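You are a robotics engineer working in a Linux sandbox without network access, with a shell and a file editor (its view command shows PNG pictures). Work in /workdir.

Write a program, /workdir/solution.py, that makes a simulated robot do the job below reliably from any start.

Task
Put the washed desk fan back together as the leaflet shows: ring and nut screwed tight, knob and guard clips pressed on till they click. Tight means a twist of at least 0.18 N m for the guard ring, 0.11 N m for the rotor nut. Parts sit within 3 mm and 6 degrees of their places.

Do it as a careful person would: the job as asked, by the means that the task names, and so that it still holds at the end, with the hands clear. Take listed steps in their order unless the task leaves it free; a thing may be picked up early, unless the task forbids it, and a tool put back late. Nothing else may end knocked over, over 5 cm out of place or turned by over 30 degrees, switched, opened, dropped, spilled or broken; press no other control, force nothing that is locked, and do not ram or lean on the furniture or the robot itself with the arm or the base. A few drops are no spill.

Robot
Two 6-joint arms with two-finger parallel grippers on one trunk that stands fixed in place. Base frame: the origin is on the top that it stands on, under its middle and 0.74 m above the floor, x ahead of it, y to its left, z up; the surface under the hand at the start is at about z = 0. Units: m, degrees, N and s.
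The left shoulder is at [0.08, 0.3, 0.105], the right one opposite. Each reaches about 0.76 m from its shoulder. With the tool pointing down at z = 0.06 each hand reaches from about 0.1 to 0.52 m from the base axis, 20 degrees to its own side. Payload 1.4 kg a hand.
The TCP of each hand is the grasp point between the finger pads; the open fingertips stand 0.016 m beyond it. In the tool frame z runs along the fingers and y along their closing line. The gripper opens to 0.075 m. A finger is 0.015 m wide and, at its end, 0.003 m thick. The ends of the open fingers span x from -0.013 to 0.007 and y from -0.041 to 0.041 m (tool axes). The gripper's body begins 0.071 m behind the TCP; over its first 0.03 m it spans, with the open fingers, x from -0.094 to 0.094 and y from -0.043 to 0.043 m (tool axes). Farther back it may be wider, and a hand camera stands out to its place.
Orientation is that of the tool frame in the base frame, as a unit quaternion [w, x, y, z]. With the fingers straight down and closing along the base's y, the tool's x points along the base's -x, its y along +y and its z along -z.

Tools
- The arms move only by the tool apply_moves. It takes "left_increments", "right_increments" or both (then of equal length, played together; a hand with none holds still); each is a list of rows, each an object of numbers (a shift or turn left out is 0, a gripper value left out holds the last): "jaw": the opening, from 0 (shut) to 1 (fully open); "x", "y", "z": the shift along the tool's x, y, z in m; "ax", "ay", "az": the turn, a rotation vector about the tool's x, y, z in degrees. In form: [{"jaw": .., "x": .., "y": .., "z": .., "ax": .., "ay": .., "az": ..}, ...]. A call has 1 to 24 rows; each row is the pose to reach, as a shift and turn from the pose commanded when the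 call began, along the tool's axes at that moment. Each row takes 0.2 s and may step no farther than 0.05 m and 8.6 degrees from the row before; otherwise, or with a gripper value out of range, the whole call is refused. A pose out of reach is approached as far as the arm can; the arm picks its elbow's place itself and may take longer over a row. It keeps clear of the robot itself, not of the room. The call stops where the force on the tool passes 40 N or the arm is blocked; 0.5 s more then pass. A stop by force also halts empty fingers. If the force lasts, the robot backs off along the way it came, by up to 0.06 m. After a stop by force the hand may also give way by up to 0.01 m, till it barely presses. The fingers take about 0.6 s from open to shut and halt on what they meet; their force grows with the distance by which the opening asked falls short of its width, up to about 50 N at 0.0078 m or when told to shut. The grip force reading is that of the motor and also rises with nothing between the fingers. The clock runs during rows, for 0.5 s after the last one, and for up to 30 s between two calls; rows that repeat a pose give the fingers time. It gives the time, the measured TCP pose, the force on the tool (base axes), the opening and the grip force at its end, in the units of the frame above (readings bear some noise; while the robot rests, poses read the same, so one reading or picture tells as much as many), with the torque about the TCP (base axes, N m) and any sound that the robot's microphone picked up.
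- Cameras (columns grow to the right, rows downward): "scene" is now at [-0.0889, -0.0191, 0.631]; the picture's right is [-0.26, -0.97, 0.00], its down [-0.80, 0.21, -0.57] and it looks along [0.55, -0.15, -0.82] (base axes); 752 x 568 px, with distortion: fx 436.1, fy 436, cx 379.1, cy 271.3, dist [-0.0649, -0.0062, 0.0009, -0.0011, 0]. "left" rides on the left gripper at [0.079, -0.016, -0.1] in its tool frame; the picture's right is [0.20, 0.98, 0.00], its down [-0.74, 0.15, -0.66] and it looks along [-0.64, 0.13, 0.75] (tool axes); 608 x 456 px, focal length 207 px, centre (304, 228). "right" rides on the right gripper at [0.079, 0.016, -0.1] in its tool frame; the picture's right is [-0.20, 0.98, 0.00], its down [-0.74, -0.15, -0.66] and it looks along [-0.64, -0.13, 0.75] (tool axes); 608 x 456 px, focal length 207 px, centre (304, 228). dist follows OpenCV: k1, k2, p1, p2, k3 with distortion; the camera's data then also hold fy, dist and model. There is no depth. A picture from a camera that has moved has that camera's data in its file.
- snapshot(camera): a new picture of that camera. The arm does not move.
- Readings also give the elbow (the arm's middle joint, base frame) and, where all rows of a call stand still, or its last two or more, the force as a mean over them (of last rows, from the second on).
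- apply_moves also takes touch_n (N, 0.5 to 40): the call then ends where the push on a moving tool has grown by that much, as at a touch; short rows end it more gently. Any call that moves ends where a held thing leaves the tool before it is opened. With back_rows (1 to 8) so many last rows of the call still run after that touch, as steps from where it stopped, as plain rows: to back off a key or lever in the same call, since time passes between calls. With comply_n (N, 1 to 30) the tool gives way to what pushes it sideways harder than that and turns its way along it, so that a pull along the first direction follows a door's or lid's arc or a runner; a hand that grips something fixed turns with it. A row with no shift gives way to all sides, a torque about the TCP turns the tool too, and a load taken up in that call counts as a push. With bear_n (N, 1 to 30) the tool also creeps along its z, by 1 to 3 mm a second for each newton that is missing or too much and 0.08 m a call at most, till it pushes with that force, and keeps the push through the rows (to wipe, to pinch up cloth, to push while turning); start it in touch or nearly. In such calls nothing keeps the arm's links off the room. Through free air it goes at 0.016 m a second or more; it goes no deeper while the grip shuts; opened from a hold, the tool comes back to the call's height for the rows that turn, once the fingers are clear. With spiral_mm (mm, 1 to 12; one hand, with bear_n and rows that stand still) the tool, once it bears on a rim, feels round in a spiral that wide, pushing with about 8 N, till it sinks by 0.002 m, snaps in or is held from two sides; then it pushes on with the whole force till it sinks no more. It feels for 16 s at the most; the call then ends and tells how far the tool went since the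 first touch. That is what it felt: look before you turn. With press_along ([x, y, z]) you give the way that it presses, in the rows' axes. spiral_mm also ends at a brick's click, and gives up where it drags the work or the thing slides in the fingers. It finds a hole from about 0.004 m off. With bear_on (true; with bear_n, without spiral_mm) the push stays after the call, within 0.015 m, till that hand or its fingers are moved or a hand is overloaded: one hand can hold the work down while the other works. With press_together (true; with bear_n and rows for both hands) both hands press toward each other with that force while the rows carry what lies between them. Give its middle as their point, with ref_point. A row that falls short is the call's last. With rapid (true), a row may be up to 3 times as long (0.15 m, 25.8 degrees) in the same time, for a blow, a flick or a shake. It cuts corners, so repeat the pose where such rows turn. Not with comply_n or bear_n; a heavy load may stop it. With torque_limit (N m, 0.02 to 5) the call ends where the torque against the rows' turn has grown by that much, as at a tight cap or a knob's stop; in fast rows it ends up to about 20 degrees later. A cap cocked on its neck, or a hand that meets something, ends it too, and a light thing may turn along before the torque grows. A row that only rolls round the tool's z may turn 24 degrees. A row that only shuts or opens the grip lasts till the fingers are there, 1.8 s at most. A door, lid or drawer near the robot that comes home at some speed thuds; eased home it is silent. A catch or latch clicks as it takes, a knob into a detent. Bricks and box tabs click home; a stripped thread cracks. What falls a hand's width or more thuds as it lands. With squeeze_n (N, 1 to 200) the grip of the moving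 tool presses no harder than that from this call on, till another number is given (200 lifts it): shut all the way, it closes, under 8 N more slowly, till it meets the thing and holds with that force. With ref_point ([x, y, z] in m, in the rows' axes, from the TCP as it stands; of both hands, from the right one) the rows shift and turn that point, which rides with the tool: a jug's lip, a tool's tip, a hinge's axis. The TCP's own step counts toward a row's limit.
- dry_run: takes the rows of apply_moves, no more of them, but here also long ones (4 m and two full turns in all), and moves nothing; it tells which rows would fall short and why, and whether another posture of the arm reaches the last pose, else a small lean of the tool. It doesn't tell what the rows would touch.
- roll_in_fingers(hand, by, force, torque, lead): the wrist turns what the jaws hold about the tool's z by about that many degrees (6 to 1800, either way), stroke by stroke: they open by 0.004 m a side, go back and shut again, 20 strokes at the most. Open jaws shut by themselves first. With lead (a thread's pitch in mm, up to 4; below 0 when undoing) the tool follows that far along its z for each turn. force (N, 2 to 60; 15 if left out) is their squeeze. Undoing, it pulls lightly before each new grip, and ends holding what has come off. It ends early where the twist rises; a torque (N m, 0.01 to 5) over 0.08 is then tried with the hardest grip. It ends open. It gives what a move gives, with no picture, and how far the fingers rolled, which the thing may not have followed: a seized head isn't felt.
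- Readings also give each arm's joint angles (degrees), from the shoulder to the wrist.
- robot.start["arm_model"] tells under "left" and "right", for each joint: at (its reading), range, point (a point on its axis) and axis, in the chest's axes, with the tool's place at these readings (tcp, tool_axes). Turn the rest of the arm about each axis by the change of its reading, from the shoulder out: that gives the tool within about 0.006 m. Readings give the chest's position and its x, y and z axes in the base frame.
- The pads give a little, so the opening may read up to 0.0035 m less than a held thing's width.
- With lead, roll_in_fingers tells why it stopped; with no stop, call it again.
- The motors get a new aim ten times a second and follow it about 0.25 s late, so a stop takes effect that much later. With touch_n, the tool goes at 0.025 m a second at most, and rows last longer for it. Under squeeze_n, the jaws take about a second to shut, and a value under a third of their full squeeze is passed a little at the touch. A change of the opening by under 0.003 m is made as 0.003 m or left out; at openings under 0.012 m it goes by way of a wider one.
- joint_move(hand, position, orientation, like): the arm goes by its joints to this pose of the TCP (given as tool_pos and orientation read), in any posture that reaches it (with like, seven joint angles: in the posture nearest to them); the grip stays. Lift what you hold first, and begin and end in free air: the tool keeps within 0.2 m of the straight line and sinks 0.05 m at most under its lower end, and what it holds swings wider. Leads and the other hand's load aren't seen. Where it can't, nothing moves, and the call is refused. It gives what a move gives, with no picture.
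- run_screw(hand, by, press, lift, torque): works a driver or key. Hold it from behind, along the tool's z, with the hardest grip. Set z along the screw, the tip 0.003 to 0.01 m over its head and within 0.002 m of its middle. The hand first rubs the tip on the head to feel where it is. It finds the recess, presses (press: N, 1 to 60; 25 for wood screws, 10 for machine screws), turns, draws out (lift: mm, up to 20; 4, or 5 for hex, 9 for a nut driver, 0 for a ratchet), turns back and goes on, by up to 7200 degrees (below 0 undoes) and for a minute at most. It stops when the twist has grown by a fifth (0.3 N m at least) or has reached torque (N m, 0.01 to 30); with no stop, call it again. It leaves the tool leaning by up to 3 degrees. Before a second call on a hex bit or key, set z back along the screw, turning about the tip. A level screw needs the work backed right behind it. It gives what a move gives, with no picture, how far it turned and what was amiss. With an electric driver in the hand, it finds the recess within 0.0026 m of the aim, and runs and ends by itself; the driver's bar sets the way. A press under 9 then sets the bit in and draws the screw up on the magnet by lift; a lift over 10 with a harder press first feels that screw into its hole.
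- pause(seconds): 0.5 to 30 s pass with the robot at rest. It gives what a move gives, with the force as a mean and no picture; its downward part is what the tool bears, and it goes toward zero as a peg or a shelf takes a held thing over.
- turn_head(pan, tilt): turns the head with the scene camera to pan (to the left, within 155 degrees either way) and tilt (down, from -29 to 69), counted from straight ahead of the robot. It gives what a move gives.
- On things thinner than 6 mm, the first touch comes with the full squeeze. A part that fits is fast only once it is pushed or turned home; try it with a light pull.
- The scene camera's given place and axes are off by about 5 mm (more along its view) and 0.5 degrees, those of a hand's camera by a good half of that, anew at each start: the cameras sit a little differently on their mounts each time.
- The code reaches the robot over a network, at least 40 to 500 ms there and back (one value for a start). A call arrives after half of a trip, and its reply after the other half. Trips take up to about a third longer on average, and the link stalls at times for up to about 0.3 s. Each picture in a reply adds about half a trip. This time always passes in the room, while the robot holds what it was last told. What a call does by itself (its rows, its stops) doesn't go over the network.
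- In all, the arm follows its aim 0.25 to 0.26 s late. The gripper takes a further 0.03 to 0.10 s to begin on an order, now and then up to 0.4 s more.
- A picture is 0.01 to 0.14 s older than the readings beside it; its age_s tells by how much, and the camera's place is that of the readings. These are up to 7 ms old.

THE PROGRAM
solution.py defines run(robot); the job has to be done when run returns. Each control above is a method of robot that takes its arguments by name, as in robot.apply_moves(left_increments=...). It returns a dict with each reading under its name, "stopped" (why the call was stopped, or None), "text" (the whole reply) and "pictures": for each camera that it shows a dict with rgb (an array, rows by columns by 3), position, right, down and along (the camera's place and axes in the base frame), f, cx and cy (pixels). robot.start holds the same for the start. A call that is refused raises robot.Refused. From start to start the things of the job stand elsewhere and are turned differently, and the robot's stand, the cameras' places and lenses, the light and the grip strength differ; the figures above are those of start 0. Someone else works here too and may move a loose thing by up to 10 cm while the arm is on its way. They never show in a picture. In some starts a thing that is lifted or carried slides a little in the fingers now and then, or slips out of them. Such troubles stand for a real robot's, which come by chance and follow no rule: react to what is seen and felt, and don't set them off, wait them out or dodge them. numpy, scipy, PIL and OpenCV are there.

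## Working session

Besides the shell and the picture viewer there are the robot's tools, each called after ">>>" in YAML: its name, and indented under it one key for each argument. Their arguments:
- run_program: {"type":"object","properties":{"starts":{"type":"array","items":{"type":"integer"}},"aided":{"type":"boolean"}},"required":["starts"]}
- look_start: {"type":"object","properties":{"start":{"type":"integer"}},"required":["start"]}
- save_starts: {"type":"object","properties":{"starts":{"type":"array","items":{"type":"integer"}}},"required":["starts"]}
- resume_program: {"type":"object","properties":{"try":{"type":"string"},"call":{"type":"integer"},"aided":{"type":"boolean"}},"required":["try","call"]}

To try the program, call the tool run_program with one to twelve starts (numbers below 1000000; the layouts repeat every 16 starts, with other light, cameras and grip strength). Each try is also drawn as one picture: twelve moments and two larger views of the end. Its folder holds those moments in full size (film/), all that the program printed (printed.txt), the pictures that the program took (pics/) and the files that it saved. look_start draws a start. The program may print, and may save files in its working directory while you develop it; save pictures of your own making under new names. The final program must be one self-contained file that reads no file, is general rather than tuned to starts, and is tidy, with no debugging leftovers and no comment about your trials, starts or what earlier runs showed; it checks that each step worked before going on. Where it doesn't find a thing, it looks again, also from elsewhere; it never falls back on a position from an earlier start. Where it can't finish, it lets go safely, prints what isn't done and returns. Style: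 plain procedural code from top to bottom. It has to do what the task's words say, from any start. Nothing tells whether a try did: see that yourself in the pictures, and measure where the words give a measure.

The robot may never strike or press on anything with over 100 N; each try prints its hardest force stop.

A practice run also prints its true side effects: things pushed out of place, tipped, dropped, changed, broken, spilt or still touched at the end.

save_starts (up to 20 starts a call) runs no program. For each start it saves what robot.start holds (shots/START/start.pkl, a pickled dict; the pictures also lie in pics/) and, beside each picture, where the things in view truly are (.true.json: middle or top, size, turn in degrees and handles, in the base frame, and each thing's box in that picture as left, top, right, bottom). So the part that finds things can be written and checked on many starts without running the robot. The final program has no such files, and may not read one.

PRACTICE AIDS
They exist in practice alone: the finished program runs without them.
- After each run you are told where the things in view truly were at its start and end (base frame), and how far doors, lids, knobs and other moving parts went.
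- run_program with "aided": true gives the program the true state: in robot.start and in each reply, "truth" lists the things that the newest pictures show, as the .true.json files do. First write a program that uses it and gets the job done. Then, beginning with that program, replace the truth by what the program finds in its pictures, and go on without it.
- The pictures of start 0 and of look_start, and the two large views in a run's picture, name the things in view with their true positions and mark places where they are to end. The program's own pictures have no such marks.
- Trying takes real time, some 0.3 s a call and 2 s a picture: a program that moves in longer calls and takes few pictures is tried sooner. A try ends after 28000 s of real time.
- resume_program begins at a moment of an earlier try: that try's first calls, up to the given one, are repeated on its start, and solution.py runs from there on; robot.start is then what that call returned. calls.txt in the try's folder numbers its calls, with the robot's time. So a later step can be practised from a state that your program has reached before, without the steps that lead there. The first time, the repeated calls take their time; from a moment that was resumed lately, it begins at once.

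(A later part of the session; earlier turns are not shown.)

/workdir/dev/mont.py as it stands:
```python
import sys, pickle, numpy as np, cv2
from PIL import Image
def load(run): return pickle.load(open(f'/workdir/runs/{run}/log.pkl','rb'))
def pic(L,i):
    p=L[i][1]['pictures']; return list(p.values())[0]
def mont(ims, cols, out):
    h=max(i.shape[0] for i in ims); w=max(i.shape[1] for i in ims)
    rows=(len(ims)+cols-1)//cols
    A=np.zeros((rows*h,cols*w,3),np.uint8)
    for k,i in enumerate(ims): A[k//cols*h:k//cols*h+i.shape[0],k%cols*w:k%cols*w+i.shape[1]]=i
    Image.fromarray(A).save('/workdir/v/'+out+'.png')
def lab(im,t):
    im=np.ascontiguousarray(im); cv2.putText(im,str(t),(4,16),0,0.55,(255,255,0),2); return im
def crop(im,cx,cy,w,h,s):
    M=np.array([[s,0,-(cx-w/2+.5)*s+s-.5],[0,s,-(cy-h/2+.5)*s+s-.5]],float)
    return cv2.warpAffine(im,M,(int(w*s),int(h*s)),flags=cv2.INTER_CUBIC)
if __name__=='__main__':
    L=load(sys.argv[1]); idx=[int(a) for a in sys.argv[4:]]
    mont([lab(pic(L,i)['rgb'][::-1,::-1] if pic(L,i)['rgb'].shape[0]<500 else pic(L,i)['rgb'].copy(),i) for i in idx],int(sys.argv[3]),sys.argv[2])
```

```bash
cd /workdir && ls && wc -l src/*.py && cat src/i_assembly.py
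```

```text
dev
pics
runs
shots
solution.py
solution_052.py
solution_054.py
solution_059.py
src
src_036
src_041
src_043
src_045
src_046pre
src_047
src_048
src_049
src_052
src_054
src_059
src_old
start0
v
   246 src/a_geometry.py
   179 src/b_motion.py
   195 src/c_cameras.py
   151 src/d_shapes.py
   220 src/e_fitting.py
   185 src/f_planning.py
   256 src/g_survey.py
   513 src/h_handling.py
   369 src/i_assembly.py
   108 src/j_main.py
  2422 total


# ---------------------------------------------------------------- assembly

SEATS = {    # above the table: where the part ends, where it rests when just put on, the tops of what it passes over
    'knob': (22, 22, [32]), 'rear guard': (105, 105, [168, 121, 108.7]), 'ring': (109, 115, [168, 121]),
    'rotor': (126, 126, [168]), 'nut': (156, 164, [167.3]), 'front guard': (153, 153, [167]), 'clip': (157, 157, [167])}
SNAPS = ('knob', 'clip')
PITCHES = {'ring': 3 * MM, 'nut': 1.25 * MM}
TIGHT = 0.5      # the twist that is read when a thread is surely tight: up to half of it is the joints' friction
BEARING = 14.    # the push on the fan while a thread is tightened
TAPS = np.array([(-0.6, 0), (-2, 0), (1, 0), (-0.6, 1.6), (-0.6, -1.6), (-3.2, 0), (2.2, 0), (-0.6, 3), (-0.6, -3)]) * MM


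def work_spot(fan):
    """A pose of the body on bare wood, clear of the loose parts and within easy reach of both hands."""
    posts = posts_of(others_of(fan))[1:]
    outline, best = at_height(base_outline(0)[::4], 0), (math.inf, fan['pose'])
    spots = [upright((x, y, 0), yaw_of(fan['pose']) + turn * DEG)
             for x in np.arange(0.22, 0.33, 0.01) for y in np.arange(-0.2, 0.2, 0.01) for turn in range(-90, 91, 10)]
    for spot in [fan['pose']] + spots:
        base = apply(spot, outline)
        beside = (np.linalg.norm(base[:, None, :2] - posts[:, :2], axis=2) - posts[:, 2]).min(initial=1.)
        under = (np.linalg.norm(spot[:2, 3] - posts[:, :2], axis=1) - posts[:, 2]).min(initial=1.)
        near, far = sorted(reach(hand, spot[:3, 3]) for hand in HANDS)
        cost = (far + 4 * max(0., 0.255 - near) + 0.8 * max(0., 0.26 - spot[0, 3])
                + 20 * max(0., 0.014 - depth_in('wood', base).min()) + 5 * max(0., 0.035 - beside) + 1.5 * max(0., 0.16 - under)
                + 5 * max(0., 0.1 - np.linalg.norm(base[:, :2], axis=1).min())
                + 0.025 * abs(wrap(yaw_of(spot) - yaw_of(fan['pose']))) + 0.02 * (spot is not fan['pose']))
        best = min(best, (cost, spot), key=lambda pair: pair[0])
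    return best[1]


def place_body(kind):
    """Carries the body by its collar, just above the table, to where both hands reach all of the fan."""
    fan = part(kind)
    need(fan is not None, 'the body is not found')
    hand = examine(fan)
    fan['pose'] = upright(fan['pose'][:3, 3] * [1, 1, 0], yaw_of(fan['pose']))
    spot = work_spot(fan)
    if spot is fan['pose']:
        return
    merit, grip, _ = choose(hand, fan, [spot], 0.035)
    need(merit > 0, 'the body is out of reach')
    take(hand, fan, grip)
    weight = np.array([0, 0, 8., 0, 0, 0])
    for goal, stride in ((raised(tool_now(hand), 0.032), 0.008), (raised(spot @ grip, 0.032), 0.012), (raised(spot @ grip, -0.002), 0.005)):
        corners = line(hand, goal)
        need(corners is not None, 'no way for the body')
        path = paced(hand, corners, stride)
        shares = np.minimum(1, np.linspace(3, 0, len(path))) if stride == 0.005 else np.ones(len(path))
        need(drive(hand, path, [share * weight for share in shares]), 'the body met something')
        carried(hand)
    let_go(hand)
    fan['pose'] = upright(fan['pose'][:3, 3] * [1, 1, 0], yaw_of(fan['pose']))
    examine(fan)


def seats_for(kind):
    """The free places for this kind of part, in the body's frame."""
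    height = SEATS[kind][0] * MM
    turn = upright((0, 0, 0), sum(yaw_of(t['seat']) for t in FITTED if t['kind'] == 'rear guard'))
    if kind == 'clip':
        seats = [turn @ pose((*pin * MM, height)) for pin in PINS]
        return [s for s in seats if all(norm(s[:3, 3] - t['seat'][:3, 3]) > 0.02 for t in FITTED)]
    return [pose((*KNOB_PIN * MM, height))] if kind == 'knob' else [turn @ pose(UP * height)]


def at_level(place, height):
    return raised(place, height - place[2, 3])


def measure(hand, eyes):
    """The held part's pose in the body's frame. The second camera tells how far the part is from the first one.
    Where the part is not seen as it was held, the search widens."""
    fan, item, guesses = part('body'), carried(hand), []
    views = find_fan([look(eye) for eye in eyes])
    fan['doubt'] = np.array([MM, MM, MM, 0.2 * DEG, 0.2 * DEG, 0.4 * DEG])
    for k, wide in enumerate((0., 1., 2., 2., 3., 3.)):
        guess, beside = held(hand, 2 * MM, 1 * MM, 1.5 * DEG), dict(fan)
        if k:
            guess['pose'] = search(views, held(hand, 2 * MM * wide, 1.3 * MM * wide, 3 * DEG * wide), others_of(item), k)['pose']
        fit(views, [guess, beside], others_of(item, fan), spans=(2.2, 1.5, 1, 0.7), sways=[RIGID, STEADY])
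        moved = norm(gap(item['pose'], guess['pose']) / ([MM] * 3 + [2 * DEG] * 3))
        guesses.append((guess['fits'] + guess['last'] - 0.025 * moved, -k, guess, beside))
        if max(guesses)[0] > (1.1 if item['shape']['folds'] else 1.45):
            break
    _, _, guess, beside = max(guesses)
    note_grip(hand, guess)
    fan['pose'] = beside['pose']
    return inv(fan['pose']) @ item['pose']


def tool_for(hand, place):
    """The tool's pose that has the held part at this place in the body's frame; a round part keeps its turn."""
    item, goal = carried(hand), part('body')['pose'] @ place
    step = gap(item['pose'], goal)
    if not item['shape']['folds']:
        step[3:] = np.cross(item['pose'][:3, 2], goal[:3, 2])
    return nudged(item['pose'], step) @ inv(item['grip'])


def line_up(hand, eyes, place, across):
    """Brings the held part, by sight, to where a dip of 5 mm takes it to this place in the body's frame."""
    item = ARM[hand]['load']
    turn = (0.6 if 'guard' in item['kind'] else 1.5) * DEG
    for count in range(5):
        now, origin = measure(hand, eyes), item['grip'][:3, 3]
        above = now[2, 3] - place[2, 3]
        miss = (part('body')['pose'] @ now)[:3, 3] + above * dip_way(hand, origin)[0] - (part('body')['pose'] @ place)[:3, 3]
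        tool = tool_for(hand, place)
        askew = norm(gap(tool_now(hand), tool)[3:])
        if 1.5 * MM < above < 8 * MM and norm(miss[:2]) < across * (1 + 0.3 * count) and askew < turn + 1.2 * DEG:
            break
        if above > 0.012 or norm(miss[:2]) > 0.008:
            need(glide(hand, raised(tool, 0.007)), f"cannot bring the {item['kind']} over its place")
        settle(hand, tool, origin, 0.6 * across, 2 * MM, turn, hover=0.005, tries=4)


def downward(hand, point, force):
    """The force and the torque at the TCP for a push down on this point. High up and off the fan's axis it slants
    inward, so that it passes through the base and does not tip the fan."""
    way = 12.5 * point[2] * (part('body')['pose'][:3, 3] - point) * [1, 1, 0] - UP
    return force * np.concatenate([way, np.cross(point - tool_now(hand)[:3, 3], way)])


def press(hand, point, first, last):
    """Pushes down on what the fingers hold, with a force that goes from the first value to the last."""
    return drive(hand, [ARM[hand]['q']] * 3, [downward(hand, point, force) for force in ((first + last) / 2, last, last)])


def level_on(kind):
    """The height under which a part has got onto its pin, shaft or collar."""
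    return (SEATS[kind][2][-1] - (4.5 if kind in SNAPS else 2)) * MM


def insert(hand, seat):
    """Takes the held part over its place and down, with the other hand's camera watching from the side."""
    item, fan = carried(hand), part('body')
    kind = item['kind']
    rest, gates = SEATS[kind][1] * MM, np.array(SEATS[kind][2]) * MM
    over = fan['pose'] @ at_level(seat, gates[0] + 0.016)
    need(travel(hand, motor_angles(hand, over @ inv(item['grip']))), f'no way over the place of the {kind}')
    carried(hand)
    radius = min(GRIPS[kind][2] / 2, 14) if kind != 'front guard' else 101
    sights = apply(fan['pose'] @ at_level(seat, gates[-1]), np.vstack([dots(radius, 0, 4), dots(radius, 18, 6)]))
    eyes = [hand, other_hand(hand) if watch(other_hand(hand), sights) else 'scene']
    for gate in gates[:-1]:
        line_up(hand, eyes, at_level(seat, gate), 2.5 * MM if gate == gates[0] else 1 * MM)
    for tap in TAPS:
        aside = rot(UP * (heading_of(tool_now(hand)) - yaw_of(fan['pose'])))[:, :2] @ (tap * (kind != 'rear guard' or 0.4))
        line_up(hand, eyes, pose(aside) @ at_level(seat, gates[-1]), 0.8 * MM)
        hover = ARM[hand]['q']
        above = carried(hand)['pose'][2, 3] - fan['pose'][2, 3] - gates[-1]
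        dip(hand, item['grip'][:3, 3], above + (0.005 if kind in SNAPS else 0.008))
        now = measure(hand, eyes)
        promising = now[2, 3] < gates[-1] - 2 * MM or norm((now - seat)[:2, 3]) < 2 * MM
        if promising and (now[2, 3] > level_on(kind) or kind == 'nut'):
            for forces in ((3, 8), (8, 13), (13, 4)) if kind in SNAPS else ((3, 8),):
                press(hand, middle_of(item), *forces)
            now = measure(hand, eyes)
        if now[2, 3] < level_on(kind) or clicked():
            break
        drive(hand, paced(hand, [ARM[hand]['q'], hover], 0.005))
    else:
        need(False, f'the {kind} does not go on')
    if now[2, 3] > rest + 2.5 * MM and kind not in SNAPS:
        glide(hand, tool_for(hand, at_level(seat, rest - 0.002)), 0.006, learn=False)
    elif kind in SNAPS and lean_of(now) > 4 * DEG and not clicked():    # askew, it would jam on its pin
        glide(hand, tool_for(hand, at_level(seat, now[2, 3])), 0.004, learn=False)
    return eyes


def clicked():
    return any(sound in NOW['heard'] for sound in ('snap', 'click'))


def holds_fast(hand):
    """Tries with a light pull whether the part in the fingers is fast."""
    q, start = ARM[hand]['q'], tool_now(hand)
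    pulled = glide(hand, raised(start, 0.006), 0.004, learn=False)
    risen = tool_now(hand)[2, 3] - start[2, 3]
    drive(hand, [q] * 3)
    return pulled and risen < 0.002 and holds(hand, ARM[hand]['load'])


def press_home(hand, again):
    """Presses harder and harder till the part clicks. A click can go unheard, so a part that is pressed again, with
    a fresh grip, may also prove itself by a pull."""
    force = 3
    while force < 34 and not clicked() and press(hand, middle_of(carried(hand)), force, force + 3):
        force += 3
    press(hand, middle_of(carried(hand)), force if clicked() else 0, 0)
    need(clicked() or again and holds_fast(hand), f"the {carried(hand)['kind']} does not click")


def is_on(item):
    """Whether a part has got onto its pin, shaft or collar."""
    if item is not NOW['stray']:
        return False
    now = inv(part('body')['pose']) @ item['pose']
    return now[2, 3] < level_on(item['kind']) and norm((now - item['seat'])[:2, 3]) < 0.008


def sits(views, item):
    """Tells whether a part is seen level on its seat, and notes how it is turned."""
    fan, seen = part('body'), dict(item, doubt=np.array([0.7 * MM, 0.7 * MM, 2.5 * MM, 1.5 * DEG, 1.5 * DEG, 2 * DEG]))
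    views = find_fan(views)
    seen['pose'] = fan['pose'] @ item['seat']
    fit(views, [seen], others_of(item), sways=[RIGID] * len(views))
    now = inv(fan['pose']) @ seen['pose']
    if (seen['fits'] < 0.25 or seen['lugs'] < 0.4 and 'guard' in item['kind']
            or abs((now - item['seat'])[2, 3]) > 3 * MM or lean_of(now) > 4 * DEG):
        return False
    item['seat'] = upright(item['seat'][:3, 3], yaw_of(now if item['kind'] in ('rear guard', 'rotor') else item['seat']))
    return True


def widest_stroke(hand, item):
    """The merit of the best stroke with which this hand can turn the part, its angle, its first heading and the tool's tilt."""
    place = part('body')['pose'] @ item['seat']
    room, strokes = room_at(hand, item, place), [(-9., 0., 0., 0.)]
    for tilt in np.radians(range(8, 41, 4)):
        count = 0
        for heading in bearing(hand, place[:3, 3]) + np.radians(range(-65, 66, 5)):
            easy = ease(hand, item, pose(place[:3, 3]) @ grip_on(item['kind'], heading, tilt), 0.045, room, BEARING) > 0.3
            count = count + 1 if easy else 0
            if count > 4:
                strokes.append(((count - 1) * 5 * DEG - 2 * tilt, (count - 1) * 5 * DEG, heading, tilt))
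    return max(strokes)


def swing(hand, tools, **options):
    """Takes the tool through these poses, which lie close together."""
    corners = [ARM[hand]['q']]
    for tool in tools:
        corners.append(motor_angles(hand, tool, corners[-1]))
        need(margin(hand, corners[-1]) > 0, 'the turn is out of reach')
    return drive(hand, paced(hand, corners, 0.03), **options)


def twist(hand):
    """The torque against a clockwise turn, with the joints' friction in it."""
    return NOW['reply'][hand + '_wrist_torque'][2]


def tighten(hand, tools):
    """Creeps through these poses till the twist stays high enough. It bears down, so that the fan does not turn along."""
    point, last, tight = apply(tool_now(hand), PINCH), 0., False
    press(hand, point, 0, BEARING)
    for tool in tools:
        q = motor_angles(hand, tool, ARM[hand]['q'])
        if tight or margin(hand, q) < 0 or not drive(hand, [q] * 2, [downward(hand, point, BEARING)] * 2):
            break
        now = twist(hand)
        last, tight = now, now > TIGHT and last > 0.7 * TIGHT
    press(hand, point, BEARING, 0)
    return tight


def screw(kind):
    """Screws a part down clockwise, stroke by stroke: briskly at first, and slowly where the seat is near."""
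    fan, item = part('body'), next(t for t in FITTED if t['kind'] == kind)
    seat, rest = np.array(SEATS[kind][:2]) * MM
    whole = 2 * math.pi * math.ceil((rest - seat) / PITCHES[kind] - 0.5)
    need(all([park(hand) for hand in HANDS]), 'an arm is in the way')
    (_, stroke, first, tilt), hand = max((widest_stroke(hand, item), hand) for hand in HANDS)
    need(stroke > 0, f'no room to turn the {kind}')

    def grip(heading, turned):
        height = rest - (rest - seat) * min(1., turned / whole) + MM
        return pose(apply(fan['pose'], UP * height)) @ grip_on(kind, heading, tilt)

    def arc(start, end, rate, step=8 * DEG):
        headings = np.linspace(start, end, 2 + int(abs(end - start) / step))[1:]
        return [grip(h, item['turned'] + rate * (start - h)) for h in headings]

    set_jaw(hand, opening_for(item))
    need(travel(hand, motor_angles(hand, raised(grip(first - stroke / 2, item['turned']), 0.045))), f'no way to the {kind}')
    find_fan([look(hand)])
    need(glide(hand, raised(grip(first - stroke / 2, item['turned']), 0.002)), f'no way down to the {kind}')
    tight, resisted = False, False
    while not tight and item['turned'] < 1.5 * whole + math.pi:
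        to_go = whole - item['turned'] - 10 * DEG
        slowly = resisted or -120 * DEG < to_go < 6 * DEG
        span = min(stroke, 45 * DEG if slowly else to_go if to_go > 0 else math.pi)
        start, here = first - (stroke - span) / 2, first + wrap(heading_of(tool_now(hand)) - first)
        need(swing(hand, arc(here, start, 0), learn=True), f'the fingers caught on the {kind}')
        settle(hand, grip(start, item['turned']), PINCH, 1 * MM, 1 * MM, 2 * DEG, tries=2)
        set_jaw(hand, 0.)
        need(holds(hand, item), f'missed the {kind}')
        before = heading_of(tool_now(hand))
        if slowly:
            tight, resisted = tighten(hand, arc(start, start - span, 1, 2.5 * DEG)), False
        else:
            resisted = not swing(hand, arc(start, start - span, 1), torque_limit=0.25) or twist(hand) > 0.3
            drive(hand, [ARM[hand]['q']] * 2)
        item['turned'] += wrap(before - heading_of(tool_now(hand)))
        set_jaw(hand, opening_for(item))
    rise(hand, 0.06)
    need(tight, f'the {kind} does not get tight')
    item['seat'] = at_level(item['seat'], seat)
    need(sits([look(hand)], item), f'the {kind} is not down on its seat')
    del item['turned']
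    fan['shape'] = fan_shape()


def find_stray(item):
    """Tells whether a part that was on its way onto the fan now rests on or by its seat. Returns the views of that."""
    fan, (_, rest, gates) = part('body'), SEATS[item['kind']]
    place = apply(fan['pose'] @ item['seat'], UP * height_of(item))
    views, guesses = find_fan(close_views(place, 0.11, 0.35)[0], [STEADY] * 3), []
    for height, seated in [(rest, True)] + [(height, False) for height in (rest, *gates[-2:])]:
        doubt = np.array([0.5 * MM, 0.5 * MM, 1.5 * MM, 1 * DEG, 1 * DEG, 4 * DEG] if seated else [3 * MM] * 3 + [4 * DEG] * 3)
        guess = dict(item, pose=fan['pose'] @ at_level(item['seat'], height * MM), doubt=doubt)
        guess['frame'] = pose(middle_of(guess))
        fit(views, [search(views, guess, WORLD)], WORLD)
        guesses.append((guess['fits'] + guess['lugs'] + 0.1 * seated, -len(guesses), guess))
    item.update({key: max(guesses)[2][key] for key in ('pose', 'fits', 'lugs')})
    return views if item['fits'] > 0.45 or item['fits'] > 0.3 and item['lugs'] > 0.4 else None


def take_again(item, lift, force):
    """Takes hold of a part that rests by its seat, and lifts it clear unless it only has to be pressed. Returns the hand."""
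    fan, kind, home = part('body'), item['kind'], item['home']
    WORLD.append(item)
    need(all([park(hand) for hand in HANDS]), 'an arm is in the way')
    plans = [(*choose(hand, item, [fan['pose'] @ item['seat']], lift, force), hand) for hand in HANDS]
    merit, grip, goal, hand = max(plans, key=lambda plan: plan[0])
    need(merit > 0, f'cannot get at the {kind}')
    item['seat'] = inv(fan['pose']) @ goal
    take(hand, item, grip)
    item['home'] = home
    if kind not in SNAPS or not is_on(item):
        need(rise(hand, fan['pose'][2, 3] + (SEATS[kind][2][0] + 16) * MM - item['pose'][2, 3]), f'cannot lift the {kind}')
    return hand


def put_on(hand):
    """Puts the held part on its seat, presses it till it clicks or looks whether it sits, and lets go."""
    item = carried(hand)
    eyes = [] if is_on(item) else insert(hand, item['seat'])
    if item['kind'] in SNAPS:
        press_home(hand, again=not eyes)
    let_go(hand)
    need(item['kind'] in SNAPS or sits([look(eye) for eye in eyes], item), f"the {item['kind']} does not sit right")


def mount(kind):
    """Fetches a part and puts it on the fan. One that was left by its seat is taken from there."""
    fan, item = part('body'), NOW['stray']
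    need(fan is not None, 'the fan is not found')
    fan['pose'] = upright(fan['pose'][:3, 3] * [1, 1, 0], yaw_of(fan['pose']))
    seat, rest, gates = SEATS[kind]
    lift, force = (gates[0] - seat + 20) * MM, 24 if kind in SNAPS else 8
    views = find_stray(item) if item else None
    if not views:
        NOW.update(stray=None, heard='')
        hand, goal = fetch(kind, [fan['pose'] @ s for s in seats_for(kind)], lift, force)
        item = NOW['stray'] = carried(hand)
        item['seat'] = at_level(inv(fan['pose']) @ goal, rest * MM)
        put_on(hand)
    elif not (is_on(item) and (clicked() or kind not in SNAPS) and sits(views, item)):
        put_on(take_again(item, lift, force))
    if kind in PITCHES:
        item['turned'] = 0.
    WORLD[:], NOW['stray'] = others_of(item), None
    FITTED.append(item)
    fan['shape'] = fan_shape()
```

```bash
cd /workdir && ls -t tries 2>/dev/null | head -20; ls dev; cat dev/build.sh; cat dev/stub.py
```

```text
__pycache__
ba.py
base.py
brief.py
build.sh
clipstat.py
colours.pkl
devlib.py
dims.py
ed.py
errfit.py
errfit_g.py
geo.py
hooks.py
kin.py
lag.py
lg.sh
lint.py
mkv.py
mont.py
old
probe.py
reachmap.py
res265.py
res301.py
res301s.py
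sabotage.py
see.py
seeraw.py
sfm.py
slantmap.py
stub.py
stubs.py
sv.py
t1.py
t2.py
t3.py
t_bias.py
t_cal.py
t_cast.py
t_cast2.py
t_cast3.py
t_cast4.py
t_cast5.py
t_cast6.py
t_cast7.py
t_cast8.py
t_col.py
t_colr.py
t_exam.py
t_fan.py
t_geo.py
t_lay.py
t_load.py
t_lug.py
t_meas.py
t_mem.py
t_near.py
t_near2.py
t_near3.py
t_pins.py
t_plan.py
t_rim.py
t_rims.py
t_route.py
t_self.py
t_shape.py
t_spot.py
t_sv.py
t_tip.py
t_tw.py
variants.sh
#!/bin/bash
cd /workdir && cat src/*.py > solution.py && python -c "import ast;ast.parse(open('solution.py').read())" && wc -l solution.py
import sys; sys.path.insert(0, '/workdir/dev')
import devlib
def run(robot): devlib.dev(robot)
```

```bash
cd /workdir && ls runs | tail -20; ls runs/064*290* ; cat dev/see.py | head -60
```

```text
059_start289
059_start290
059_start291
059_start292
059_start293
059_start294
060_start295
060_start296
060_start297
060_start298
060_start299
060_start300
060_start301
060_start302
061_start301
062_start301
063_start265
064_start290
064_start296
064_start301
calls.txt
ck_521.pkl
ck_56.pkl
ck_81.pkl
film
film.png
log.txt
pics
printed.txt
shots.pkl
solution.py
# see.py RUN cols size items...   item: d<k> = overlay of fit k (all its views), r<k> = the same without marks, or call[,cx,cy,w] of a shot
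import sys; sys.path.insert(0,'/workdir/dev')
from devlib import *
import mont
from PIL import Image
def overlay(view, things, others=(), size=500, pad=14, span=3, box=None, marks=True, zoom=True):
    S=blockers(view,list(things)+list(others)); TR=[traces(view,t,S) for t in things]; TR=[t for t in TR if len(t['points'])]
    if not TR: return cv2.resize(view['rgb'][::-1,::-1],(size,size*3//4))
    P=np.vstack([t['pixels'] for t in (TR[:1] if zoom else TR)]); lo,hi=P.min(0)-pad,P.max(0)+pad; c=(lo+hi)/2; w=max((hi-lo).max()*(1.5 if zoom and len(TR)>1 else 1),70)
    s=size/w; M=np.array([[s,0,size/2-c[0]*s],[0,s,size/2-c[1]*s]])
    if view['name']!='scene': M=np.array([[-s,0,size/2+c[0]*s],[0,-s,size/2+c[1]*s]])
    im=cv2.warpAffine(view['rgb'],M,(size,size),flags=cv2.INTER_CUBIC)
    for t in TR if marks else []:
        off,cl=find_edges(view,t,span)
        for p,n,o,c_ in zip(t['pixels'],t['normals'],off,cl):
            a=M@[*p,1]; b=M@[*(p+n*o),1]
            if c_>0.15: cv2.line(im,tuple((a*16).astype(int)),tuple((b*16).astype(int)),(255,0,255),1,cv2.LINE_AA,4)
            cv2.circle(im,tuple((a*16).astype(int)),18,(0,0,255) if c_>0.15 else (255,0,0),-1,cv2.LINE_AA,4)
    return im
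def folder(run): return glob.glob(f'/workdir/runs/{run}*')[0] if '_' not in run else '/workdir/runs/'+run.replace('_','_start')
def load(run):
    a,h,S,D,R=pickle.load(open(folder(run)+'/shots.pkl','rb')); [x.setdefault('barred',[]) for x in a.values()]; ARM.update(a); STAND.update(h)
    F=sorted(glob.glob(folder(run)+'/pics/*.png'),key=lambda f:int(os.path.basename(f).split('_')[0]))
    n=[c for c,name,_ in R if name=='snapshot']; FILES[run]=dict(zip(n,F[len(F)-len(n):])); return S,D,R
FILES={}
def with_rgb(run,v):
    return dict(v,rgb=np.array(Image.open(FILES[run][v['i']]).convert('RGB')))
if __name__=='__main__':
    run=sys.argv[1]; S,D,R=load(run); size=int(sys.argv[3]); ims=[]
    for a in sys.argv[4:]:
        if a[0] in 'drw':
            vs,t,o=D[int(a[1:])]
            for v in vs: ims.append(mont.lab(overlay(with_rgb(run,v),t,o,size,marks=a[0]!='r',zoom=a[0]!='w'),f"{a} #{v['i']} {v['name']} %.2f"%t[0].get('fits',0)))
        else:
            k,*c=a.split(','); v=with_rgb(run,S[int(k)]); im=v['rgb'] if v['name']=='scene' else v['rgb'][::-1,::-1]
            if c: im=mont.crop(np.ascontiguousarray(im),int(c[0]),int(c[1]),int(c[2]),int(c[2]),size/int(c[2]))
            else: im=cv2.resize(im,(size,size*3//4),interpolation=cv2.INTER_AREA)
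            ims.append(mont.lab(im,k))
    mont.mont(ims,int(sys.argv[2]),'a')
```

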